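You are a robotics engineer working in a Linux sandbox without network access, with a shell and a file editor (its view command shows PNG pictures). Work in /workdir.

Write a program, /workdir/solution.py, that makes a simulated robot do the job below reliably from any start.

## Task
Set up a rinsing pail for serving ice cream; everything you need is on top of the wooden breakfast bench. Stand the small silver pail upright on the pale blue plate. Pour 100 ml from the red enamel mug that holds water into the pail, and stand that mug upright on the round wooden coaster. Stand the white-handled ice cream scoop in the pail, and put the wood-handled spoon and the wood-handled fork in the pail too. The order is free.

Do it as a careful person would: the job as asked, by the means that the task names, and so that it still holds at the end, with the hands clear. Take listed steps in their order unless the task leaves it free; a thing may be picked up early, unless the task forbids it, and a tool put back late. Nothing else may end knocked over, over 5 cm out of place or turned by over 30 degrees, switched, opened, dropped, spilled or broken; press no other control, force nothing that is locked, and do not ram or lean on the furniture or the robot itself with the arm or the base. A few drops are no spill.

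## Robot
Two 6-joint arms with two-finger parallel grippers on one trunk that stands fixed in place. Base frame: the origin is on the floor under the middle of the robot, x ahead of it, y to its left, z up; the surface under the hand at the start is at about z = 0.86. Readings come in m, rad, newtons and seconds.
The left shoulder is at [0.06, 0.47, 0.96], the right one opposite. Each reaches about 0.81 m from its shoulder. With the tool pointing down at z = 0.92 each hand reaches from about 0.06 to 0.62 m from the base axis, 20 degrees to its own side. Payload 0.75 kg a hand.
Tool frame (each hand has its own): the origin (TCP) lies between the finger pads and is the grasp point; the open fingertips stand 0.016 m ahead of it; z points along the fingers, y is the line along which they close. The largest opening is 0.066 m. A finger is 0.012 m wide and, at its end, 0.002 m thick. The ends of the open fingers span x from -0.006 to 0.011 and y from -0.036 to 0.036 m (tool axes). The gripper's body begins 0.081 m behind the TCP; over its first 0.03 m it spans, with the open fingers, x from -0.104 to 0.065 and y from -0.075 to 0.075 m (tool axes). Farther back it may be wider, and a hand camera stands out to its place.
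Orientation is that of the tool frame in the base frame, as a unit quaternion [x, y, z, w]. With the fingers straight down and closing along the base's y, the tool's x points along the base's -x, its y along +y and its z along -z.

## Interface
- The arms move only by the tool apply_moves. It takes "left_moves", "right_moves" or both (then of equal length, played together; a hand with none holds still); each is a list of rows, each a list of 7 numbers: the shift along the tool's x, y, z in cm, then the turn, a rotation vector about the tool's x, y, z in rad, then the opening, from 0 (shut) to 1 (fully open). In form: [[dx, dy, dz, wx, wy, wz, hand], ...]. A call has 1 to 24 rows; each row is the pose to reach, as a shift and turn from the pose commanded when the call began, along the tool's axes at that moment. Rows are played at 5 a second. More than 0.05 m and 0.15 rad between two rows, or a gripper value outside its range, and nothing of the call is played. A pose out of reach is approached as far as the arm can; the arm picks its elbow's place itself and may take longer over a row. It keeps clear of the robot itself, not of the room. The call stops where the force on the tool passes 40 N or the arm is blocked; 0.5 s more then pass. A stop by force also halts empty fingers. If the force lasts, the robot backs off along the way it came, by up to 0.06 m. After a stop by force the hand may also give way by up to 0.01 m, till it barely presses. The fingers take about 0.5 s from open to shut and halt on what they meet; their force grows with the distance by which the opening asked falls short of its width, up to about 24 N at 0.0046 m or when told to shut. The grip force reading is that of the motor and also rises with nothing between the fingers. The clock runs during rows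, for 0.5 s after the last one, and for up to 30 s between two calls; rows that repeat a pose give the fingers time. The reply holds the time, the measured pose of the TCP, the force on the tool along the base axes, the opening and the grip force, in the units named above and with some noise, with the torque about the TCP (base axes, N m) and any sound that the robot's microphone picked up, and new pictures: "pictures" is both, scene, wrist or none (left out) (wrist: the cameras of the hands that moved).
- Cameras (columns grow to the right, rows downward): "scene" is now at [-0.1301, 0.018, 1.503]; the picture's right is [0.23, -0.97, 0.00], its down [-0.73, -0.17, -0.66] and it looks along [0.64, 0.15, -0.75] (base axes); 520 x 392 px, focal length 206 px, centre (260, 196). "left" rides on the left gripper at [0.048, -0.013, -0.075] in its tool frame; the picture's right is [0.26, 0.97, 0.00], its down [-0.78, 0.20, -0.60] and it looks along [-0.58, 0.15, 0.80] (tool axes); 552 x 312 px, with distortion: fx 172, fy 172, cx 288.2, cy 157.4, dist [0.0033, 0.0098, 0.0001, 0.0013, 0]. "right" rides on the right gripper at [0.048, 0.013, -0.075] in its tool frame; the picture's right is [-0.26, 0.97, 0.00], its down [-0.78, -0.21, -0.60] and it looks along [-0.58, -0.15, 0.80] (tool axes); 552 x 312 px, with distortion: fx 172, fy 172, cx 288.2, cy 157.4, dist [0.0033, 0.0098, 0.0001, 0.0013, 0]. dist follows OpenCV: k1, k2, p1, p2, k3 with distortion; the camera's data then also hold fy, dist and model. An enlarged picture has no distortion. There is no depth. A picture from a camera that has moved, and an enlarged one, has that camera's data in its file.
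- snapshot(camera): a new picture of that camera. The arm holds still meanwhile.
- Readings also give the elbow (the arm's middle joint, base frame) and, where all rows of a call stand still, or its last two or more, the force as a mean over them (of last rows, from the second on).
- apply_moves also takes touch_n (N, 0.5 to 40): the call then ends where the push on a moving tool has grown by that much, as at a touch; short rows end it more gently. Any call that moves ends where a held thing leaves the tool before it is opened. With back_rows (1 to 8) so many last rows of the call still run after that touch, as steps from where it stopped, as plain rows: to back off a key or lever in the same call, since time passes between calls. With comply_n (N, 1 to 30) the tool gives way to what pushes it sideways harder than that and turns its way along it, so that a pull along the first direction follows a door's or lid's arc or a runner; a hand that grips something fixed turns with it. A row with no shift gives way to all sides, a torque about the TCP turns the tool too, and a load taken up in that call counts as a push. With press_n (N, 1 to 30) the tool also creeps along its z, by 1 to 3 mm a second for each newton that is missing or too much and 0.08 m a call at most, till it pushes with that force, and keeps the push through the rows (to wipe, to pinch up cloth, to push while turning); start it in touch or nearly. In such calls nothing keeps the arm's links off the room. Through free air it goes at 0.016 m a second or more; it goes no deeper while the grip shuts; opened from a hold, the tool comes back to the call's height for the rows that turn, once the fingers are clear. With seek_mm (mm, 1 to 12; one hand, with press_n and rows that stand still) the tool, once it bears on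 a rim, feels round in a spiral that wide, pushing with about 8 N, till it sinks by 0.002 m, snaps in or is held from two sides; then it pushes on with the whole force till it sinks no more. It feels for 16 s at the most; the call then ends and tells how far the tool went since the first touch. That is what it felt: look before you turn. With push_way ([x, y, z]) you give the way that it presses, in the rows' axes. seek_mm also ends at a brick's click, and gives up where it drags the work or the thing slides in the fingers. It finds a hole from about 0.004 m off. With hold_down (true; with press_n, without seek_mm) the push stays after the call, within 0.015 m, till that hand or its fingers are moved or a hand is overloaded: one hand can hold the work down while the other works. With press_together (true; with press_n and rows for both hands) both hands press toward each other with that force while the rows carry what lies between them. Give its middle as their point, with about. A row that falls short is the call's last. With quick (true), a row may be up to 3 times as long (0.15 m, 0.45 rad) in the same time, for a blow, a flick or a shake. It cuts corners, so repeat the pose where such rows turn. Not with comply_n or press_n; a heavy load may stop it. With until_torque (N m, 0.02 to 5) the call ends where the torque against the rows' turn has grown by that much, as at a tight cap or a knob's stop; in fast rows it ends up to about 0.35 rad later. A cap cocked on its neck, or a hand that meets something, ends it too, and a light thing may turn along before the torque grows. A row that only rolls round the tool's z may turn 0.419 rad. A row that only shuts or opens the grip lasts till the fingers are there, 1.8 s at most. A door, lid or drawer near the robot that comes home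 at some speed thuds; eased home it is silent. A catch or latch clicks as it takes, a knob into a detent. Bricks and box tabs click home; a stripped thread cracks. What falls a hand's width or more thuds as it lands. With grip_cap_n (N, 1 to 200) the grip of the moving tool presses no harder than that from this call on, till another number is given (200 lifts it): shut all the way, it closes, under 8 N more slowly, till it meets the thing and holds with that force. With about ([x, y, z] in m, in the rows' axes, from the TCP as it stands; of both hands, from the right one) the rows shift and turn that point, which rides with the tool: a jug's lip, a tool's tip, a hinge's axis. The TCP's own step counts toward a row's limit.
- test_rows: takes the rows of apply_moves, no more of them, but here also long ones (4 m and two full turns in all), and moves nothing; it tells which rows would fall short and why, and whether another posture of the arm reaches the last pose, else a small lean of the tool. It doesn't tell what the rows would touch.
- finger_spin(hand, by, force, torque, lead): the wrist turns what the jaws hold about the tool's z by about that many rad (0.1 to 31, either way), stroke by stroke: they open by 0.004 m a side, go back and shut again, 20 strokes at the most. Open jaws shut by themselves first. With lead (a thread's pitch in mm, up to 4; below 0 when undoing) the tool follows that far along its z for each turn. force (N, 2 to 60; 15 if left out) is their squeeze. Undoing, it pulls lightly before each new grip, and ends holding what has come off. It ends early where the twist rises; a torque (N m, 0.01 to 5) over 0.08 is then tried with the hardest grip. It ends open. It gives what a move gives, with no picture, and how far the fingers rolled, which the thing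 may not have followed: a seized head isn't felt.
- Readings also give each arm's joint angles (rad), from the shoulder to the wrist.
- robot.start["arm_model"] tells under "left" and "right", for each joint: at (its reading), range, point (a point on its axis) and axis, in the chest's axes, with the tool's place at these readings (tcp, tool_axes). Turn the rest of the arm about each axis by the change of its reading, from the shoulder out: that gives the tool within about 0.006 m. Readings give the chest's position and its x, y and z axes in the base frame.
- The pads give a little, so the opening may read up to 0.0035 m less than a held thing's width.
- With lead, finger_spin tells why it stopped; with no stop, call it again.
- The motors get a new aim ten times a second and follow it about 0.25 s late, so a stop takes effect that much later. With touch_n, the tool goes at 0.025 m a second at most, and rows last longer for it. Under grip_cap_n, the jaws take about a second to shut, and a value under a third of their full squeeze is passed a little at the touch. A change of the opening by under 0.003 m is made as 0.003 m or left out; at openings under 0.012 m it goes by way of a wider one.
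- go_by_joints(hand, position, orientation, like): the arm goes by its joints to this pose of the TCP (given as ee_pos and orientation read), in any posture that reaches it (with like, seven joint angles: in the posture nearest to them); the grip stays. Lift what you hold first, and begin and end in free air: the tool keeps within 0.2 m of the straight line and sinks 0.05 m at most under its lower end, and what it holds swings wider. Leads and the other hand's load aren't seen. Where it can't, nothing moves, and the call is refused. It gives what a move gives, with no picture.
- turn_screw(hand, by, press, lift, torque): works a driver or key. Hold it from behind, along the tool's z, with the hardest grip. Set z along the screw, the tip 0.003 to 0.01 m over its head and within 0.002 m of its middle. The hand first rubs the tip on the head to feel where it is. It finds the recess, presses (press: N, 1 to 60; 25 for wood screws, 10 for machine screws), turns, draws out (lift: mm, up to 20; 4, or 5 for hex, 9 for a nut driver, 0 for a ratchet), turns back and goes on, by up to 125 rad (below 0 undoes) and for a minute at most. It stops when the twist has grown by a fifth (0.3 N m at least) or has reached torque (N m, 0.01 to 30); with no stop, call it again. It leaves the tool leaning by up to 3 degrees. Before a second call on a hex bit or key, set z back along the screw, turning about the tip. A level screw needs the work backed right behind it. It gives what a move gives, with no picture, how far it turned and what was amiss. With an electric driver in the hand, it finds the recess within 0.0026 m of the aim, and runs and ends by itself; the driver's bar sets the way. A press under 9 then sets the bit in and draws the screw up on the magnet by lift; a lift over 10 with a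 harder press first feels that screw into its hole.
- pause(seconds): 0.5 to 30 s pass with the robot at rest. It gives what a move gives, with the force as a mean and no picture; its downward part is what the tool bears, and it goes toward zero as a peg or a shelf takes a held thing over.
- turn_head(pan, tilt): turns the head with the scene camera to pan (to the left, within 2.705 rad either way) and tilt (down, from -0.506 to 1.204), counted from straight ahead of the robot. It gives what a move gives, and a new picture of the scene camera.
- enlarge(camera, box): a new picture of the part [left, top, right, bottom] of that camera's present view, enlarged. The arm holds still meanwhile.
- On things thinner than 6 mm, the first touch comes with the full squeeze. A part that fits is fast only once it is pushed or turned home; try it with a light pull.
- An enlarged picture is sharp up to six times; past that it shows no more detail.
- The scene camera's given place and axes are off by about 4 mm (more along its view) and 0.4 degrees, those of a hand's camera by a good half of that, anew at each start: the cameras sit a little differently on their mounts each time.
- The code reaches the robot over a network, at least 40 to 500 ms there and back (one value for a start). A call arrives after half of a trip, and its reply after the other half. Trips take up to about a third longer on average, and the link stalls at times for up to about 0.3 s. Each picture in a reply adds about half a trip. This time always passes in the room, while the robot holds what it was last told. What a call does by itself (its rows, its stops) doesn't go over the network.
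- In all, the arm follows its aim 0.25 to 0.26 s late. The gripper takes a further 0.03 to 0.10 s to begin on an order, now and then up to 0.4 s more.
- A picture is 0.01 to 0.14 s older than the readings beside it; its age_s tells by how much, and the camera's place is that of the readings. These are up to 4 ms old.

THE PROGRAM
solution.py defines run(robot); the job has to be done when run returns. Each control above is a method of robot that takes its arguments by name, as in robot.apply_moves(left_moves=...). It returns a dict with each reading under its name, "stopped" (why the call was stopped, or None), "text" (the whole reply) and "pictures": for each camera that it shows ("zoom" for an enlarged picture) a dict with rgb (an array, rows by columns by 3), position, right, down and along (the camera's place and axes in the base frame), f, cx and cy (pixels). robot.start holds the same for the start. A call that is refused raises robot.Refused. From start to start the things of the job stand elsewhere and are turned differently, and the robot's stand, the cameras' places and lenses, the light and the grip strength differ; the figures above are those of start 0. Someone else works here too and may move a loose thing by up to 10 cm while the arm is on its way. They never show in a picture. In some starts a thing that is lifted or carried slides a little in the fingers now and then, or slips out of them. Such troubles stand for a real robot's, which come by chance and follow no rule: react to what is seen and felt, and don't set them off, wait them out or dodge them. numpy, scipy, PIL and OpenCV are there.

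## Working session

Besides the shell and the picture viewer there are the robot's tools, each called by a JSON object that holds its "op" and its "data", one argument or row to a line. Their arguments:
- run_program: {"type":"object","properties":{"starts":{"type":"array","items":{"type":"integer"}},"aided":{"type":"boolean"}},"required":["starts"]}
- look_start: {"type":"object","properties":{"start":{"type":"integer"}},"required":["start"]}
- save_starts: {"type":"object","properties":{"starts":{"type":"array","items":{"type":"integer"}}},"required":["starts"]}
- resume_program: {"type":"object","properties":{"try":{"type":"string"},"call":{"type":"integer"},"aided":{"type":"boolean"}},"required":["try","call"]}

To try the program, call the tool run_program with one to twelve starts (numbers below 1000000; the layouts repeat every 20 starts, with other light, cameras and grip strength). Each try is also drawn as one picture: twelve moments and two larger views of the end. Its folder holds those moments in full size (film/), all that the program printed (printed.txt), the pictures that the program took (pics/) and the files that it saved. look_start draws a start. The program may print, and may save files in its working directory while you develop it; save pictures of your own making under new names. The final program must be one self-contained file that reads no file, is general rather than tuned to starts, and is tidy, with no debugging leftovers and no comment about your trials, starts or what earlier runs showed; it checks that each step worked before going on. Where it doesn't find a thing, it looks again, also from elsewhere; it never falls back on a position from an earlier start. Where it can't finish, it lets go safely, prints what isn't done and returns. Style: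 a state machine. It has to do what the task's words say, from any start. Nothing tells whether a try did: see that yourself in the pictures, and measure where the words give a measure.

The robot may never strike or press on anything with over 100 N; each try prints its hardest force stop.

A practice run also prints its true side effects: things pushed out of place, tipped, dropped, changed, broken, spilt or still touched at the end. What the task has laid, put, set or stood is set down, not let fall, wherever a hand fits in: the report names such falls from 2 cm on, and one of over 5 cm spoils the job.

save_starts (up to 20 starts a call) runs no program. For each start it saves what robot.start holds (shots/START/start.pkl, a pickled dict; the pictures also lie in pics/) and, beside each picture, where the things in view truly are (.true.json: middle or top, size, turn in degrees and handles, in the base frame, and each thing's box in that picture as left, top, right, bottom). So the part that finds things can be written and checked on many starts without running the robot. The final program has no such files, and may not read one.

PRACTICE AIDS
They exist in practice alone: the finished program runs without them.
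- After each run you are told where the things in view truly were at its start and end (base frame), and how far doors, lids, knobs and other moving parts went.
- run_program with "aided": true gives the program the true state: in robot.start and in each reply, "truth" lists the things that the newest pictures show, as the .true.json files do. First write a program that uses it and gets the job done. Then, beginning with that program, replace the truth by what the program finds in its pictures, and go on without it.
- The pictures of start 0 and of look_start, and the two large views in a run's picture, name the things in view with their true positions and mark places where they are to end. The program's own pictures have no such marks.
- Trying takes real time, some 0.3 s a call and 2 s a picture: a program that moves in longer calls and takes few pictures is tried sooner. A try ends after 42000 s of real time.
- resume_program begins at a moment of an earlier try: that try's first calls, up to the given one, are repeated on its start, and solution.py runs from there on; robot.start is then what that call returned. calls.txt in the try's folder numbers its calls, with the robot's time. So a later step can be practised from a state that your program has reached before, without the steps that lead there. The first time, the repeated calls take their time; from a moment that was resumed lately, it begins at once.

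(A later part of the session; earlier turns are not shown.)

```bash
cd /workdir && wc -l src/*.py && cat src/a_head.py src/b_view.py src/c_arm.py
```

```text
  155 src/a_head.py
  106 src/b_view.py
  148 src/c_arm.py
  169 src/d_eyes.py
   75 src/e_find.py
  271 src/f_things.py
  207 src/g_plan.py
  346 src/h_job.py
 1477 total
"""Sets up a rinsing pail: pail on the plate, 100 ml into it, mug on the coaster, utensils into the pail."""

import collections
import copy
import functools
import itertools
import math

import cv2
import numpy as np
from scipy.optimize import least_squares
from scipy.spatial import cKDTree
from scipy.spatial.transform import Rotation

BENCH_Z = 0.86
WANTED_ML = 100.0
FINGERTIP = 0.016
UP = np.array([0.0, 0.0, 1.0])
LEVEL = np.array([1.0, 1.0, 0.0])


# ---------------------------------------------------------------- geometry

def unit(v):
    return v / np.linalg.norm(v, axis=-1, keepdims=True)


def rot(vector):
    return Rotation.from_rotvec(vector).as_matrix()


def rotvec(matrix):
    return Rotation.from_matrix(matrix).as_rotvec()


def rot_x(angle):
    return rot(np.multiply.outer(angle, [1.0, 0.0, 0.0]))


def rot_y(angle):
    return rot(np.multiply.outer(angle, [0.0, 1.0, 0.0]))


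def rot_z(angle):
    return rot(np.multiply.outer(angle, UP))


def heading(angle):
    return np.stack([np.cos(angle), np.sin(angle), np.zeros_like(angle)], -1)


def bearing(v):
    return np.arctan2(v[..., 1], v[..., 0])


def apart(a, b):
    """The level distance between two points."""
    return np.linalg.norm((a - b) * LEVEL, axis=-1)


def all_round(count):
    return np.linspace(0, 2 * math.pi, count, endpoint=False)


def ring(radius, count=48, z=0.0):
    return radius * heading(all_round(count)) + z * UP


def combinations(*choices):
    return np.array(list(itertools.product(*choices)))


def first(pair):
    return pair[0]


class Pose:
    """A rigid transform, or a batch of them: position p and rotation matrix R."""

    def __init__(self, p=(0.0, 0.0, 0.0), R=np.eye(3)):
        p, R = np.asarray(p, float), np.asarray(R, float)
        self.p, self.R = p + 0 * R[..., 0], R + 0 * p[..., None]

    def __matmul__(self, other):
        return Pose(self.p + (self.R @ other.p[..., None])[..., 0], self.R @ other.R)

    def __getitem__(self, index):
        return Pose(self.p[index], self.R[index])

    def inverse(self):
        return Pose(R=self.R.swapaxes(-1, -2)) @ Pose(-self.p)

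    def map(self, points):
        return np.asarray(points) @ self.R.swapaxes(-1, -2) + (self.p[:, None] if self.p.ndim > 1 else self.p)

    def shifted(self, by):
        return Pose(self.p + by, self.R)

    def backed(self, distance):
        return self @ Pose(-distance * UP)

    def turned(self, R, about):
        return Pose(about, R) @ self.shifted(-about)

    def toward(self, other, share):
        turn = rotvec(self.R.T @ other.R)
        return Pose(self.p + np.multiply.outer(share, other.p - self.p), self.R @ rot(np.multiply.outer(share, turn)))

    def gap(self, other):
        """The distance and the angle to another pose."""
        turn = rotvec(self.R.swapaxes(-1, -2) @ other.R)
        return np.linalg.norm([other.p - self.p, turn], axis=-1).T


class Chain:
    """Closed-form kinematics of one six-joint arm, for one posture or a batch."""

    UPPER, FORE, HAND, CRANK = 0.3058, 0.300, 0.200, 0.196
    LOW = np.array([-3.054, -1.815, 0.035, -3.054, -1.833, -3.054])
    HIGH = np.array([3.054, 1.222, 3.107, 3.054, 2.199, 3.054])
    EASY_ELBOW = 1.1  # in a straighter arm, the joints' friction reads as a great force

    def __init__(self, side, mount_error=np.zeros(6)):
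        s = -1.0 if side == "left" else 1.0
        self.shoulder = np.array([0.06, -0.47 * s, 0.96]) + mount_error[:3]
        self.mount = rot(mount_error[3:])
        self.mirror = np.array([s, 1, 1, s, 1, s])

    def forward(self, joints):
        q = (joints * self.mirror).T
        waist = self.mount @ rot_z(q[0])
        upper, fore = waist @ rot_y(q[1] + self.CRANK), waist @ rot_y(q[1] + q[2])
        R = fore @ rot_z(q[3]) @ rot_y(q[4]) @ rot_z(q[5])
        return Pose(self.shoulder + (self.UPPER * upper + self.FORE * fore + self.HAND * R)[..., 2], R)

    def inverse(self, pose):
        """The joints for a pose; a pose that is too far gives the stretched arm."""
        w = (pose.backed(self.HAND).p - self.shoulder) @ self.mount
        cosine = ((w ** 2).sum(-1) - self.UPPER ** 2 - self.FORE ** 2) / (2 * self.UPPER * self.FORE)
        bend = np.arccos(np.clip(cosine, -1, 1))
        upper = np.arccos(unit(w)[..., 2]) - np.arctan2(self.FORE * np.sin(bend), self.UPPER + self.FORE * np.cos(bend))
        M = (self.mount @ rot_z(bearing(w)) @ rot_y(upper + bend)).swapaxes(-1, -2) @ pose.R
        q = [bearing(w), upper - self.CRANK, bend + self.CRANK, bearing(M[..., 2]),
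             np.arccos(np.clip(M[..., 2, 2], -1, 1)), np.arctan2(M[..., 2, 1], -M[..., 2, 0])]
        return np.array(q).T * self.mirror

    def room(self, joints):
        """How far, in rad, a posture is from joint ends, stretched arm, straight wrist and hand on forearm."""
        q = joints.T
        return np.min([np.minimum(joints - self.LOW, self.HIGH - joints).min(-1) - 0.03, q[2] - self.CRANK - 0.15,
                       q[4] - 0.15, np.maximum(1.65 - q[4], 2.4 - np.abs(q[5]))], 0)


class Setback(Exception):
    """A step did not go as planned."""


class View:
    """One picture with its camera model, and for each pixel how far nothing known blocks the sight."""

    FAR = 9.0

    def __init__(self, picture):
        self.rgb = np.ascontiguousarray(picture["rgb"], np.uint8)
        u, _, vt = np.linalg.svd(np.array([picture["right"], picture["down"], picture["along"]], float).T)
        self.pose = self.given = Pose(picture["position"], u @ vt)
        self.f = float(picture["f"])
        self.centre = np.array([picture["cx"], picture["cy"]], float) - 0.5
        self.size = np.array(self.rgb.shape[1::-1])
        self.sight = np.full(self.rgb.shape[:2], self.FAR, np.float32)
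        if picture.get("dist") is not None:
            K = np.array([[self.f, 0, self.centre[0]], [0, self.f, self.centre[1]], [0, 0, 1]])
            self.rgb, sight = (cv2.undistort(image, K, np.array(picture["dist"])) for image in (self.rgb, self.sight))
            self.sight = cv2.erode(sight, disc(3))

    def colours(self):
        return Colours(self.rgb)

    def project(self, points):
        c = (np.asarray(points) - self.pose.p) @ self.pose.R
        return self.centre + self.f * c[..., :2] / np.maximum(c[..., 2:], 1e-4)

    def rays(self, pixels):
        xy = (np.asarray(pixels, float) - self.centre) / self.f
        return np.concatenate([xy, np.ones(xy.shape[:-1] + (1,))], -1) @ self.pose.R.T

    def at_height(self, pixels, z):
        d = self.rays(pixels)
        return self.pose.p + d * (z - self.pose.p[2]) / d[..., 2:]

    def sample(self, image, pixels, mode=cv2.INTER_LINEAR):
        uv = np.clip(pixels, -1e4, 1e4).astype(np.float32).reshape(len(pixels), -1, 2)
        values = cv2.remap(image, uv, None, mode, borderMode=cv2.BORDER_REPLICATE)
        return values.reshape(pixels.shape[:-1] + image.shape[2:])

    def at(self, image, points):
        """The values of an image of this view at points in space."""
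        return self.sample(image, self.project(points))

    def sees(self, points):
        pixels = self.project(points)
        free = self.sample(self.sight, pixels, cv2.INTER_NEAREST) > (points - self.pose.p) @ self.pose.R[:, 2]
        return free & np.all((pixels >= 1) & (pixels <= self.size - 2), -1)

    def behind(self, cloud, radius):
        """The same view, with the sight blocked by balls of that radius."""
        view = copy.copy(self)
        view.colours, blocked = self.colours, np.full_like(self.sight, self.FAR)
        depths, pixels = (cloud - self.pose.p) @ self.pose.R[:, 2], np.rint(self.project(cloud)).astype(int)
        for i in np.argsort(-depths)[:np.sum(depths > 0.015)]:
            cv2.circle(blocked, pixels[i].tolist(), round(self.f * radius / depths[i]), depths[i], -1)
        view.sight = np.minimum(self.sight, blocked)
        return view


def stitch(views):
    """Joins enlarged pictures taken from one camera pose; the middle of each counts most."""
    whole = copy.copy(views[0])
    corners = np.concatenate([whole.f / view.f * ([(0, 0), view.size] - view.centre) for view in views])
    whole.centre, whole.size = -corners.min(0), np.ptp(corners, axis=0).astype(int)
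    offsets = np.stack(np.meshgrid(*map(np.arange, whole.size)), -1) - whole.centre
    total, weights = 0.0, 1e-6
    for view in views:
        pixels = view.centre + offsets * view.f / whole.f
        weight = np.maximum(np.minimum(pixels, view.size - 1 - pixels).min(-1, keepdims=True), 0)
        total, weights = total + weight * view.sample(view.rgb, pixels), weights + weight
    whole.rgb = np.rint(total / weights).astype(np.uint8)
    whole.sight = np.float32(whole.FAR) * (weights[..., 0] > 2)
    return whole


class Grid:
    """A level raster over the bench; rows run along x and columns along y."""

    def __init__(self, x0, x1, y0, y1, step):
        self.origin, self.step = np.array([x0, y0]), step
        self.shape = (int(round((x1 - x0) / step)), int(round((y1 - y0) / step)))

    def place(self, row, column, z):
        row, column = np.broadcast_arrays(row, column)
        return np.stack([self.origin[0] + row * self.step, self.origin[1] + column * self.step,
                         np.full(row.shape, z)], -1)

    def cell(self, point):
        return (np.asarray(point)[..., :2] - self.origin) / self.step

    def points(self, z):
        return self.place(np.arange(self.shape[0])[:, None], np.arange(self.shape[1])[None], z)

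    def plan(self, view, z):
        """The picture as seen from straight above at height z, and where it is valid."""
        return view.at(view.rgb, self.points(z)), view.sees(self.points(z))


def blur(image, sigma):
    return cv2.GaussianBlur(image.astype(np.float32), (0, 0), sigma)


def disc(radius):
    return cv2.getStructuringElement(cv2.MORPH_ELLIPSE, (2 * radius + 1,) * 2)


# ---------------------------------------------------------------- moving

HAND_BOXES = [((-0.035, -0.075, -0.11), (0.035, 0.075, -0.081)), ((-0.035, -0.04, -0.23), (0.035, 0.04, -0.12)),
              ((-0.104, -0.025, -0.15), (-0.045, 0.025, -0.095)), ((0.04, -0.035, -0.13), (0.07, 0.035, -0.068))]
HAND_CORNERS = np.concatenate([combinations(*zip(*box)) for box in HAND_BOXES])


def hand_cloud(gap, fineness=1):
    """Points on fingers, rail, body and camera mounts, in the tool's frame."""
    back, x, y, side = combinations(np.linspace(0, 0.096, 13 * fineness), np.linspace(-1, 1, 2 * fineness + 1),
                                    np.linspace(0, 1, fineness + 1), (-1, 1)).T
    parts = [np.c_[x * (0.006 + np.minimum(0.014, (0.2 + 0.1 * x) * back)),
                   side * (gap / 2 + y * np.minimum(0.032, 0.002 + 0.55 * back)), FINGERTIP - back]]
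    for low, high in HAND_BOXES:
        box = combinations(*(np.linspace(a, b, fineness * round((b - a) / 0.018) + 1) for a, b in zip(low, high)))
        parts.append(box[((box == low) | (box == high)).any(1)])
    return np.concatenate(parts)


class Arm:
    """Moves one arm in true coordinates, making up for its joints' offsets and friction."""

    PARK = np.array([-1.35, -0.17, 1.28, 0.0, 2.03, 0.0])
    MAX_GAP = 0.066

    def __init__(self, robot, side):
        self.robot, self.side = robot, side
        self.chain = self.nominal = Chain(side)
        self.offsets, self.lead, self.trim = np.zeros((3, 6))
        self.loaded, self.least_gap = False, -1.0
        self.read(robot.start)
        self.command = self.nominal.forward(self.reading)
        self.opening = min(1.0, self.gap / self.MAX_GAP)

    @property
    def joints(self):
        return self.reading + self.offsets

    @property
    def pose(self):
        return self.chain.forward(self.joints)

    def read(self, reply):
        self.reading = np.delete(np.array(reply[self.side + "_joint angles"], float), 2)
        self.gap, self.elbow = reply[self.side + "_finger_gap"], reply[self.side + "_elbow"]

    def blocking(self, view):
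        """The view with this arm blocking the sight."""
        links = np.linspace(self.elbow, [self.chain.shoulder, self.pose.backed(Chain.HAND).p], 12).reshape(-1, 3)
        return view.behind(self.pose.map(hand_cloud(self.gap, 3)), 0.0045).behind(links, 0.045)

    def wait(self, seconds):
        self.read(self.robot.pause(seconds=seconds))

    def solve(self, pose):
        joints = self.chain.inverse(pose)
        if self.chain.room(joints).min() < -0.02:
            raise Setback("a pose is out of the %s arm's reach" % self.side)
        return joints

    def jump(self, joints):
        """Lets the robot go to a posture by itself, which also fixes the commanded pose anew."""
        target = self.nominal.forward(joints - self.offsets)
        reply = self.robot.go_by_joints(
            hand=self.side, position=target.p.tolist(), like=np.insert(joints, 2, 0.0).tolist(),
            orientation=Rotation.from_matrix(target.R).as_quat().tolist())
        self.read(reply)
        self.lead, self.trim = np.zeros((2, 6))
        self.command = self.nominal.forward(self.reading) if reply["stopped"] else target
        if reply["stopped"]:
            raise Setback(reply["stopped"])

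    def play(self, poses):
        """Plays one call of commanded poses, and checks that it ran through and that the grip still holds."""
        steps = [self.command.inverse() @ pose for pose in poses]
        rows = [np.r_[100 * step.p, rotvec(step.R), self.opening].tolist() for step in steps]
        reply = self.robot.apply_moves(**{self.side + "_moves": rows})
        self.read(reply)
        if reply["stopped"] or "as far as the arm can" in reply["text"]:
            measured = self.nominal.forward(self.reading)
            way = [a.toward(b, t) for a, b in zip([self.command] + poses, poses) for t in np.linspace(0, 1, 9)]
            on_way = min(way, key=lambda pose: pose.gap(measured) @ (1.0, 0.1))
            self.command = on_way if "on the row's line" in reply["text"] else measured
            raise Setback(reply["stopped"] or "the %s arm fell short" % self.side)
        self.command = poses[-1]
        if self.gap < self.least_gap:
            raise Setback("the %s hand is losing its hold" % self.side)

    def lead_limits(self, joints):
        """How far past its aim each joint has to be sent when it turns down, and when it turns up."""
        reach = Chain.UPPER * math.sin(joints[1] + Chain.CRANK) + Chain.FORE * math.sin(joints[1] + joints[2])
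        sag = self.loaded * np.array([0, 0.01, 0.004, 0, 0, 0])
        return ([-0.004, -0.005 - 0.08 * reach, -0.017, -0.005, -0.004, -0.004] - sag,
                [0.003, -0.002, 0.0, 0.004, 0.007, 0.004] - sag / 2)

    def follow(self, curve, speed=0.15, turn=0.5):
        """Follows curve(t), true joints for t from 0 to 1, easing in and out."""
        times = np.linspace(0, 1, 61)
        poses = self.chain.forward(curve(times))
        rows = np.r_[0, np.cumsum(5 * (poses[:-1].gap(poses[1:]) / (speed, turn)).max(1) + 1e-6)]
        calls = math.ceil(rows[-1] / 21)
        count = math.ceil(rows[-1] / calls) + 2
        pace = np.minimum(np.minimum(np.arange(1, count + 1), np.arange(count, 0, -1)), 3)
        for call in range(calls):
            path = curve(np.interp((call + np.r_[0, np.cumsum(pace)] / pace.sum()) / calls * rows[-1], rows, times))
            commands = []
            for joints, step in zip(path[1:], np.diff(path, axis=0)):
                self.lead = np.clip(self.lead + np.clip(12 * step, -0.02, 0.02), *self.lead_limits(joints))
                self.trim = self.trim * math.exp(-np.abs(step).max() / 0.2)
                commands.append(self.nominal.forward(joints - self.offsets + self.lead + self.trim))
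            self.play(commands)

    def line(self, target, hold=Pose(), **options):
        """Goes to a pose so that the tool, or what it holds, moves straight."""
        start = self.pose @ hold
        self.follow(lambda t: self.solve(start.toward(target @ hold, t) @ hold.inverse()), **options)

    def swing(self, joints, arch=0.0, **options):
        self.follow(functools.partial(arched, self.joints, joints, arch), **options)

    def settle(self, target, within=0.003):
        """Works off what the soft joints have left of the way to a pose in free air."""
        for attempt in range(3):
            if np.all(self.pose.gap(target) < (within, 8 * within)):
                return
            self.trim = np.clip(self.trim + 0.4 * attempt * (self.solve(target) - self.joints), -0.03, 0.03)
            self.line(target)

    def land(self, target, beyond):
        """Sinks in small steps to a pose and past it, till something bears the tool. True if so."""
        for height in np.arange(self.pose.p[2] - target.p[2] - 0.003, -beyond, -0.003):
            self.line(target.shifted(height * UP), speed=0.03)
            above = self.pose.p[2] - target.p[2]
            if above - height > 0.005:
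                self.play([self.command.shifted((above - height - 0.002) * UP)])
                return True
        return False

    def grip(self, gap, rows=2):
        self.opening = min(1.0, gap / self.MAX_GAP)
        self.play([self.command] * rows)


def arched(start, end, arch, t):
    """Postures between two others, with the shoulder raised by up to arch rad on the way."""
    return start + np.outer(t, end - start) - np.outer(np.sin(math.pi * t), [0, arch, 0, 0, 0, 0])
```

```bash
cd /workdir && cat src/f_things.py
```

```text
# ---------------------------------------------------------------- the things of the job

class Thing:
    """Something to be found. score(view, poses, slack) tells how well a batch of poses matches a picture."""

    name, hollow, inside, enough, pose = "", False, False, 0.0, None

    @property
    def points(self):
        return self.pose.map(self.cloud)

    def hiding(self, view):
        """The view without what this hides. A utensil counts as nearer than it is, so that no other is taken for it."""
        share = 1.0 if self.hollow else 0.7
        return view.behind(view.pose.p + share * (self.points - view.pose.p), share * 0.004)

    def refine(self, view, pose):
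        """The best match near a pose on the bench: its score and pose."""
        steps = np.array([0.001, 0.001, 0, 0, 0, 0.012])

        def score(guesses, slack):
            return self.score(view, nudge(pose, guesses * steps), slack) - 2e-4 * (guesses ** 2).sum(1)

        best, guess = search(score, np.zeros((1, 6)), steps > 0)
        return best, nudge(pose, guess * steps)


class Round(Thing):
    """Its pose has the origin in the middle of its foot."""

    radius = foot_radius = height = 0.0

    def __init__(self):
        wall = [(self.radius_at(z), z) for z in np.linspace(0, self.height, int(self.height / 0.006) + 2)]
        face = [] if self.hollow else [(r, self.height) for r in np.arange(0.005, self.radius, 0.01)]
        self.cloud = np.concatenate([ring(r, int(1000 * r), z) for r, z in wall + face])

    @property
    def middle(self):
        return self.pose.map(UP * self.height / 2)

    @property
    def top(self):
        return self.pose.map(UP * self.height)

    def radius_at(self, z):
        return self.foot_radius + (self.radius - self.foot_radius) * z / self.height

    def rim(self, view, poses):
        rim = poses.map(ring(self.radius, 60, self.height))
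        return rim, outward(view, rim)

    def outline(self, view, poses):
        """Points down one side of the wall as it is seen, round the foot, and up the other side."""
        eye, run = poses.inverse().map([view.pose.p]), np.linspace(-1.85, 1.85, 36)
        spread = np.arccos(np.minimum(self.radius_at(eye[..., 2]) / apart(eye, 0), 0.9))
        z = self.height * np.maximum(np.abs(run) - 1, 0)[:, None]
        outline = poses.map(self.radius_at(z) * heading(bearing(eye) + spread * np.clip(run, -1, 1)) + z * UP)
        return outline, outward(view, outline)

    def match(self, view, area, ground):
        """The best match of the thing standing in an area at the height ground(point): its score and pose."""
        tops = ring_candidates(view, BENCH_Z + self.height + 0.005 * self.hollow, self.radius, area)
        poses = Pose([view.at_height(view.project(top), ground(top) + self.height) - self.height * UP for top in tops])
        likely = np.argsort(-self.score(view, poses, 0.003))[:3]
        return max((self.refine(view, poses[i]) for i in likely), key=first)

    def rim_grips(self, sides, pitches, depth, radius):
        """Tool poses, in the thing's frame, that pinch its wall from above on these sides."""
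        side, pitch, flip = combinations(sides, pitches, (0, math.pi)).T
        slope = (self.radius - self.foot_radius) / self.height
        rim = Pose(R=rot_z(side)) @ Pose([radius, 0, self.height], rot_y(math.pi + slope) @ rot_z(flip + math.pi / 2))
        return (rim @ Pose(depth * UP, rot_y(pitch))).backed(FINGERTIP)


class Plate(Round):
    name, radius, foot_radius, height, enough = "plate", 0.1, 0.1, 0.013, 0.6

    def score(self, view, poses, slack):
        rim, out = self.rim(view, poses)
        inside, outside = (view.at(view.colours.grey, rim + side * out) for side in (-0.005, 0.01))
        return seen_mean(view.sees(rim), edge(view, rim, slack * out) * inside * (1 - 0.7 * outside))


class Coaster(Round):
    name, radius, foot_radius, height, enough = "coaster", 0.042, 0.046, 0.009, 0.28

    def score(self, view, poses, slack):
        """A pale wooden face within dark bark."""
        light, (rim, out) = view.colours.light, self.rim(view, poses)
        bark, beside = view.at(light, rim + slack * out), view.at(light, rim + 0.009 * out - 0.004 * UP)
        fit = ramp(bark / view.at(light, rim - slack * out), 0.9, 0.35) * ramp(bark / beside, 1.0, 0.7)
        return seen_mean(view.sees(rim), fit * view.at(view.colours.wood, rim - 0.004 * out))


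class Pail(Round):
    name, radius, foot_radius, height, enough = "pail", 0.0675, 0.054, 0.1, 0.5
    hollow, floor, opening, wall = True, 0.004, 0.036, 0.0035

    def score(self, view, poses, slack):
        """The rim round a grey inside, and from the side also the outline."""
        rim, outline = (seen_mean(view.sees(curve), edge(view, curve, slack * out))
                        for curve, out in (self.rim(view, poses), self.outline(view, poses)))
        inside = poses.map(ring(0.8 * self.radius, 30, self.height))
        share = 0.3 * (apart(view.pose.p, poses.p[0]) > 3 * self.radius)
        return rim ** (1 - share) * outline ** share * ramp(seen_mean(view.sees(inside), view.at(view.colours.grey, inside)), 0, 0.6)

    def grips(self):
        return self.rim_grips(all_round(16), np.linspace(-0.75, 0.75, 7), 0.028, 0.0635)


class Mug(Round):
    """Its x axis points to the handle."""

    name, radius, foot_radius, height, enough = "mug", 0.036, 0.036, 0.075, 0.55
    hollow, bore, floor, opening, wall = True, 0.034, 0.005, 0.03, 0.0035
    CLING = 0.033
    HANDLE = np.array([[0.036 + 0.034 * math.sin(a), 0, 0.04 + 0.021 * math.cos(a)] for a in np.linspace(0.2, 2.9, 16)])

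    def __init__(self):
        super().__init__()
        self.body, self.cloud = self.cloud, np.r_[self.cloud, self.HANDLE + (0.005, 0, 0)]

    def score(self, view, poses, slack):
        """The metal bead along the rim, and red enamel below it."""
        red, (bead, out) = view.colours.red, self.rim(view, poses)
        sides = [(bead + 0.0019 * side * out, (slack - 0.0006) * side * out) for side in (-1, 1)]
        fit = sum(edge(view, at, step) * (1 - view.at(red, at - step)) for at, step in sides) / 2
        wall = poses.map(ring(self.bore, 30, self.height - 0.013))
        return seen_mean(view.sees(bead), fit) * ramp(seen_mean(view.sees(wall), view.at(red, wall)), 0.1, 0.45)

    def match(self, view, area, ground):
        score, pose = super().match(view, area, ground)
        turned = pose @ Pose(R=rot_z(all_round(72)))
        handles, body = turned.map(self.HANDLE), pose.map(self.body)
        beside = view.behind((body + view.pose.p) / 2, 0.002).sees(handles)
        return score, turned[((view.at(view.colours.red, handles) - 0.5) * beside).sum(1).argmax()]

    def volume(self, depth):
        return 1e6 * math.pi * self.bore ** 2 * depth

    def water(self, view, pose):
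        """The millilitres in the mug, from the water line on its far wall, or None if that is not seen."""
        levels = np.arange(0.006, self.height - 0.009, 0.0002)
        eye = pose.inverse().map(view.pose.p)
        foot = self.bore * heading(bearing(-eye) + np.linspace(-0.9, 0.9, 41))
        lines = foot + np.multiply.outer(levels[:, None] - foot @ pose.R[2] / pose.R[2, 2], UP)
        at_rim = lines + (eye - lines) * (self.height - lines[..., 2:]) / (eye[2] - lines[..., 2:])
        shown = (view.sees(pose.map(lines)) & (apart(at_rim, 0) < self.bore - 0.003))[:-8]
        redness = view.at(view.colours.shade, pose.map(lines)) @ (0.4, -0.5, -0.5)
        step = (np.clip(redness[8:] - redness[:-8], -0.6, 0.6) * shown).sum(1) / (shown.sum(1) + 4)
        if step.max() < 0.12:
            return None
        near = np.clip(step - 0.6 * step.max(), 0, None) * (np.abs(np.arange(len(step)) - step.argmax()) < 10)
        return self.volume(np.average(levels[4:-4], weights=near) - self.floor)

    def tilt_keeping(self, millilitres):
        """The tilt at which just that much stays in the mug."""
        tilts, across = np.linspace(0.05, 1.55, 200), np.linspace(-1, 1, 201)
        depth = np.maximum(self.height - self.floor - np.outer(np.tan(tilts), self.bore * (1 + across)), 0)
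        kept = self.volume(np.average(depth, axis=1, weights=np.sqrt(1 - across ** 2)))
        return np.interp(-millilitres, -kept, tilts) + self.CLING

    def grips(self):
        return self.rim_grips(np.radians([-90, -70, 70, 90]), [0], 0.022, 0.0343)


class Utensil(Thing):
    """A long thing. Its pose has the origin at the handle's end and x toward the working end."""

    def __init__(self, name, sections, parts, wooden, holds, enough):
        self.name, self.wooden, self.holds, self.enough = name, wooden, holds, enough
        self.sections = np.array(sections) / 1000
        self.length, self.height = self.sections[-1, 0], 2 * self.section(0.07)[1]
        self.wall = 2 * self.section(holds[0])[0]
        self.opening = self.wall + 0.024
        self.along = np.arange(0.003, self.length - 0.002, 0.004)
        self.wide, self.thick = self.section(self.along)
        self.spine = np.outer(self.along, [1, 0, 0])
        self.part = np.searchsorted(parts, self.along)
        self.ends = np.outer([0, self.length] + [parts[0]] * wooden, [1, 0, 0])
        self.cloud = np.concatenate([np.c_[self.along, y * self.wide, z * self.thick] for y, z, _ in ring(1, 8)])

    @property
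    def middle(self):
        return self.pose.map([self.length / 2, 0, 0])

    @property
    def inside(self):
        """Whether it leans in the pail."""
        return self.pose is not None and self.pose.R[2, 0] < -0.3

    def section(self, along):
        """Half the width and half the thickness, that far from the handle's end."""
        return [np.interp(along, self.sections[:, 0], column / 2) for column in self.sections[:, 1:].T]

    def score(self, view, poses, slack):
        """Outline and colour of handle, neck and working end; the worst of these parts counts most."""
        c, (x, y, z) = view.colours, poses.R.transpose(2, 0, 1)[:, :, None]
        spine, ends = poses.map(self.spine), poses.map(self.ends)
        across = unit(np.cross(x, spine - view.pose.p))
        half = across * np.hypot(self.wide * (across * y).sum(-1), self.thick * (across * z).sum(-1))[..., None]

        def colour(points):
            return np.where(self.wooden & (self.part == 0), view.at(c.brown, points), view.at(c.pale, points))

        left, right = (edge(view, spine + side * half, slack * across)
                       * (0.4 + 0.6 * colour(spine + side * (half - slack * across))) for side in (-1, 1))
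        fit = np.sqrt(left * right) * (0.3 + 0.7 * np.maximum(colour(spine - 0.3 * half), colour(spine + 0.3 * half)))
        seen = view.sees(spine - 1.2 * half) & view.sees(spine + 1.2 * half)
        mean, weights = seen_mean(seen, fit), seen * (self.part == np.arange(3)[:, None, None])
        worst = (((fit * weights).sum(2) + mean) / (weights.sum(2) + 1)).min(0)
        return (0.6 * mean + 0.4 * worst) * (0.8 + 0.2 * np.where(view.sees(ends), edge(view, ends, slack * x), 0.6).mean(1))

    def match(self, view, area, ground):
        """The best match of the thing lying flat in an area: its score and pose."""
        c, grid, z = view.colours, Grid(*area, 0.003), BENCH_Z + self.height / 2
        pale = view.at(c.pale, grid.points(z))
        ridge = (blur(pale, 1) - blur(pale, 6)) * (pale > 0.5) * view.sees(grid.points(z))
        necks = grid.place(*np.nonzero(ridge >= min(0.2, ridge.max())), z)[::2]
        neck = self.along[self.part == 1].mean()
        rough = sum(view.at(c.brown if self.wooden and not part else c.pale, necks[:, None] + ring(along - neck, 120))
                    for along, part in zip(self.along[2::4], self.part[2::4]))
        i, j = np.unravel_index(np.argsort(-rough, axis=None)[:3000], rough.shape)

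        def lying(guess):
            return Pose(guess * LEVEL + z * UP, rot_z(guess[..., 2])) @ Pose([-neck, 0, 0])

        score, best = search(lambda guesses, slack: self.score(view, lying(guesses), slack),
                             np.c_[necks[i, :2], all_round(120)[j]], (0.001, 0.001, 0.012))
        return score, lying(best)

    def grips(self):
        """Tool poses, in the thing's frame, that pinch the handle with the fingertips just over the bench."""
        hold, pitch, flip = combinations(self.holds, (-0.75, -0.5, -0.25, 0, 0.25, 0.5, 0.75), (0, math.pi)).T
        tips = np.c_[hold, 0 * hold, -0.4 * self.height + 0.006 * np.abs(np.sin(pitch))]
        return Pose(tips, rot_y(math.pi + pitch) @ rot_z(flip)).backed(FINGERTIP)

    def leaning(self, pail, side, skew, out, up=0.0, roll=0.0, air=0.0):
        """Poses in the pail: the handle over a side of the rim, the tip that far out and skew rad from opposite."""
        tips = np.stack(np.broadcast_arrays(-out * np.cos(side + skew), -out * np.sin(side + skew), pail.floor + up), -1)
        down = unit(tips - pail.radius * heading(side) - (pail.height + 0.7 * self.height + air) * UP)
        turn = rot_z(bearing(down)) @ rot_y(-np.arcsin(down[..., 2])) @ rot_x(roll)
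        return Pose(pail.pose.p + tips, turn) @ Pose([-self.length, 0, 0])

    def match_inside(self, view, pail):
        """The best match of the thing in the pail, leaning about the way it last did: its score and pose."""
        lean = bearing(-self.pose.R[:, 0])

        def score(guesses, slack):
            poses = self.leaning(pail, *guesses.T)
            broadside = np.linalg.norm(np.cross(poses.R[..., 0], unit(pail.top - view.pose.p)), axis=-1)
            doubt = (guesses - (lean, 0, 0.047, 0)) ** 2 @ (0.1, 0.01, 400, 100)
            return self.score(view, poses, slack) * ramp(broadside, 0, 0.6) - doubt

        guesses = combinations(lean + np.linspace(-1.2, 1.2, 49), np.linspace(-1.4, 1.4, 15), [0.047], (0, 0.02))
        best, guess = search(score, guesses, (0.015, 0.04, 0.001, 0.002))
        return best, self.leaning(pail, *guess)


def make_utensils():
    handle = [(0, 14, 8), (79, 14, 8), (81, 9, 2)]
    scoop = [(0, 12, 12), (7, 21, 21), (30, 24, 24), (70, 25, 25), (115, 14, 14), (143, 15, 15),
             (148, 32, 20), (157, 44, 28), (166, 48, 30), (175, 44, 28), (184, 32, 20), (190, 8, 6)]
    bowl = [(128, 9, 2), (132, 24, 4), (139, 36, 6), (148, 41, 8), (158, 36, 6), (165, 24, 4), (169, 6, 2)]
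    tines = [(129, 9, 2), (131, 23, 2), (190, 23, 2)]
    return [Utensil("scoop", scoop, (0.08, 0.142), wooden=False, holds=(0.035, 0.05), enough=0.38),
            Utensil("fork", handle + tines, (0.08, 0.13), wooden=True, holds=(0.022, 0.04), enough=0.6),
            Utensil("spoon", handle + bowl, (0.08, 0.128), wooden=True, holds=(0.018, 0.03), enough=0.57)]
```

```bash
cd /workdir && cat src/g_plan.py
```

```text
# ---------------------------------------------------------------- planning

class Space:
    """What is in the way of a hand and its load."""

    def __init__(self, things, back):
        self.tree = cKDTree(np.concatenate([thing.points for thing in things] + [np.zeros((1, 3))]))
        self.back = back

    def clearance(self, points):
        """How near points come to a thing of the job, up to 4 cm."""
        return np.minimum(self.tree.query(points, distance_upper_bound=0.04)[0], 0.04).min(-1)

    def intrusion(self, points):
        """How deep points reach among the other things, which stand behind those of the job."""
        return np.clip(np.minimum(points[..., 0] - self.back, BENCH_Z + 0.11 - points[..., 2]), 0, None).max(-1)

    def cost(self, points, least=0.003):
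        clearance = self.clearance(points)
        return np.where(clearance < least, np.inf, 0.008 / (clearance + 1e-6)) + 30 * self.intrusion(points)


def strain(arm, *poses):
    """The cost of taking poses in turn: high near the arm's limits, endless beyond them or too near the bench."""
    joints = np.array([arm.chain.inverse(pose) for pose in poses])
    room = np.min([arm.chain.room(q) for q in joints], 0)
    smooth = (np.abs(np.diff(joints, axis=0)) < 0.9).all((0, -1))
    lowest = np.min([pose.map(HAND_CORNERS)[..., 2] for pose in poses], (0, -1))
    cost = 0.15 / np.clip(room, 0.06, 0.5) + 25 * np.maximum(Chain.EASY_ELBOW - joints[..., 2].min(0), 0) ** 2
    return np.where((room > 0.06) & smooth & (lowest > BENCH_Z + 0.03), cost, np.inf)


def turning(arm, start, end, limit):
    most = np.abs(arm.chain.inverse(end) - arm.chain.inverse(start)).max(-1)
    return np.where(most < limit, 0.15 * most, np.inf)


def feasible(poses, costs):
    """The poses whose cost is not endless, but at least one, and their costs."""
    keep = np.argsort(costs)[:max(1, np.isfinite(costs).sum())]
    return poses[keep], costs[keep]


def cheapest(rough, extra):
    """The least of rough[i] + extra(i) and its index; extra is never negative, and asked for only where needed."""
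    best = np.inf, 0
    for i in np.argsort(rough)[:200]:
        if rough[i] >= best[0]:
            break
        best = min(best, (rough[i] + extra(i), i), key=first)
    return best


class Errand:
    """Standing a vessel on its goal: which arm does it, how it holds the thing, and where it lets go."""

    HOVER, RISE, SLANT = 0.065, 0.024, 0.0

    def __init__(self, thing, goal, world, arms):
        self.thing, self.goal, self.world, self.arms = thing, goal, world, arms
        self.arm, self.hold, self.cost = None, None, np.inf
        self.held, self.setbacks = False, 0
        self.hand = hand_cloud(thing.opening)
        self.limit = 2.7 if thing.hollow else np.inf

    @property
    def grasp(self):
        return self.thing.pose @ self.hold.inverse()

    def hover(self, tool):
        return tool.backed(self.HOVER) if self.thing.hollow else tool.shifted(self.HOVER * UP)

    def entry(self, places):
        """From where, counted from a place, the thing is lowered to it."""
        return self.RISE * UP - self.SLANT * LEVEL * places.R[..., 0]

    def candidates(self):
        """Poses in which the thing may be left, and their own costs."""
        return Pose(self.goal.top, rot_z(all_round(24))), np.zeros(24)

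    def obstacles(self):
        return self.world.space(self.thing, self.goal)

    def places(self):
        """The candidates that nothing blocks, and their costs."""
        poses, costs = self.candidates()
        sweep = [poses.shifted(share * self.entry(poses)).map(self.thing.cloud[::3])
                 for share in np.arange(0, 1, 0.015 / self.RISE)]
        return feasible(poses, costs + 2 * self.obstacles().cost(np.concatenate(sweep, 1)))

    def taking(self, arm, grasps, space, enough=np.inf):
        """The costs of taking the thing with these tool poses; those that are above enough may fall short."""
        costs = strain(arm, self.hover(grasps), grasps, grasps.shifted(0.04 * UP)) + 2 * (1 + grasps.R[:, 2, 2]) ** 2
        likely = costs < enough
        hands = [pose[likely].map(self.hand) for pose in (grasps, self.hover(grasps))]
        costs[likely] += space.cost(np.concatenate(hands, 1))
        return costs

    def leaving(self, arm, hold, start, places, space):
        """The least cost of letting go of the thing at one of the places, and the tool's pose for it."""
        poses, costs = places
        tools = poses @ hold.inverse()
        costs = costs + strain(arm, tools.shifted(self.entry(poses)), tools, tools.backed(0.05))
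        costs += turning(arm, start, tools, self.limit) if start else 0
        cost, i = cheapest(costs, lambda j: space.cost(tools[j].map(self.hand), 0.006))
        return cost, tools[i]

    def release(self):
        """The tool's pose for letting go of the thing as it is held now; after setbacks, another than the best."""
        poses, costs = self.places()
        places = poses, costs + self.setbacks * np.random.random(len(costs))
        cost, tool = self.leaving(self.arm, self.hold, self.arm.pose, places, self.world.space(self.thing))
        if cost == np.inf:
            raise Setback("there is no way to set the %s down" % self.thing.name)
        return tool

    def plan(self, whim):
        """Chooses arm and hold, the more at random the greater whim is."""
        space, places, grips = self.world.space(self.thing), self.places(), self.thing.grips()
        grasps, holds = self.thing.pose @ grips, grips.inverse()
        costs = np.concatenate([self.taking(arm, grasps, space) for arm in self.arms])
        choices = [(arm, holds[i], grasps[i]) for arm in self.arms for i in range(len(grips.p))]
        self.cost, k = cheapest(costs + whim * np.random.random(len(costs)),
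                                lambda j: self.leaving(*choices[j], places, space)[0])
        self.arm, self.hold, _ = choices[k]
        return self


class Insertion(Errand):
    """Leaning a utensil in the pail nearly as it will rest. Skewed alike, all three reach the floor past each other."""

    RISE, SLANT = 0.125, 0.06
    SIDES, SKEW = {"scoop": 1.0, "fork": 5.2, "spoon": 4.3}, 0.9

    def candidates(self):
        thing, pail = self.thing, self.goal
        side, skew, up, roll, air = combinations(all_round(24), np.linspace(-self.SKEW, self.SKEW, 5), (0, 0.012, 0.024),
                                                 all_round(8), (0.012, 0.06, 0.15) if thing.wooden else [0.012]).T
        poses = thing.leaning(pail, side, skew, 0.046 - 0.35 * thing.wide.max() + 0.15 * up, 0.008 + up, roll, air)
        off_seat = ramp(np.hypot(apart(heading(side), heading(self.SIDES[thing.name])), skew - self.SKEW), 0.1, 0.8)
        return poses, off_seat * (thing.name != "spoon") + 30 * up + 5 * air + 0.2 * np.sin(roll) ** 2

    def obstacles(self):
        return self.world.space(self.thing, self.goal, self.world.plate)


class Relay(Errand):
    """Setting a thing down elsewhere on the bench, so that its own errand becomes easier."""

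    RISE = 0.03

    def __init__(self, errand):
        super().__init__(errand.thing, errand.goal, errand.world, errand.arms)
        thing, world = self.thing, self.world
        x, y, yaw = combinations(np.linspace(world.front, world.back - 0.05, 7), np.arange(-0.32, 0.5, 0.04), all_round(12)).T
        poses = Pose(np.c_[x, y, 0 * x + BENCH_Z], rot_z(yaw))
        if not thing.hollow:
            poses = poses @ Pose([-thing.holds[0], 0, thing.height / 2])
        points, space = poses.map(thing.cloud[::3]), self.obstacles()
        within = np.all((points[..., 0] > world.front - 0.02) & (points[..., 0] < world.back - 0.025), 1)
        poses, _ = feasible(poses, np.where(within & (space.clearance(points) > 0.015), 0, np.inf))
        costs, places, grips = np.full(len(poses.p), np.inf), errand.places(), thing.grips()
        for arm, i in itertools.product(self.arms, range(len(grips.p))):
            leaving = errand.leaving(arm, grips[i].inverse(), None, places, space)[0]
            if leaving < costs.min() + 1:
                costs = np.minimum(costs, leaving + errand.taking(arm, poses @ grips[i], space, costs - leaving))
        self.stations = feasible(poses, costs)

    def candidates(self):
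        return self.stations

    def obstacles(self):
        return self.world.space(self.thing)


class Pour:
    """Tilting the held mug over the pail, about the lip that lies opposite the fingers."""

    TILTS = np.linspace(0, 1.58, 12)
    SHORT, HEIGHT, RUN_UP, LIFT = 0.014, 0.038, 0.09, 0.03

    def __init__(self, errand, pail):
        self.errand, self.mug, self.pail = errand, errand.thing, pail
        arm, sides = errand.arm, all_round(24)
        tools = [self.tool(np.full(len(sides), tilt), sides) for tilt in self.TILTS]
        costs = strain(arm, *tools) + turning(arm, arm.pose, tools[0], errand.limit)
        if not np.isfinite(costs.min()):
            raise Setback("there is no way to tilt the mug over the pail")
        self.side = sides[costs.argmin()]

    def tool(self, tilt, side):
        """The tool's pose; the mug starts off nearer to the shoulder, and is over the pail before the water runs."""
        hand, top = self.errand.hold.inverse(), self.pail.top
        run_up = np.multiply.outer(self.RUN_UP * ramp(tilt, 0.6, 0), unit((self.errand.arm.chain.shoulder - top) * LEVEL))
        height = np.multiply.outer(self.HEIGHT + self.LIFT * ramp(tilt, 0.68, 0.3), UP)
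        middle = Pose(top - self.SHORT * heading(side) + run_up + height, rot_z(side) @ rot_y(tilt))
        return middle @ Pose(-UP * self.mug.height / 2, rot_z(math.pi - bearing(hand.p))) @ hand

    def run(self, brim, last):
        """Tilts until the water is at the brim, then briskly on so that it does not dribble, and back."""
        arm = self.errand.arm
        for start, end, turn in ((0, brim, 0.3), (brim, last, 0.35), (last, 0, 0.4)):
            arm.follow(lambda t: arm.solve(self.tool(start + t * (end - start), self.side)), turn=turn)
            if end == last:
                arm.wait(2)
```

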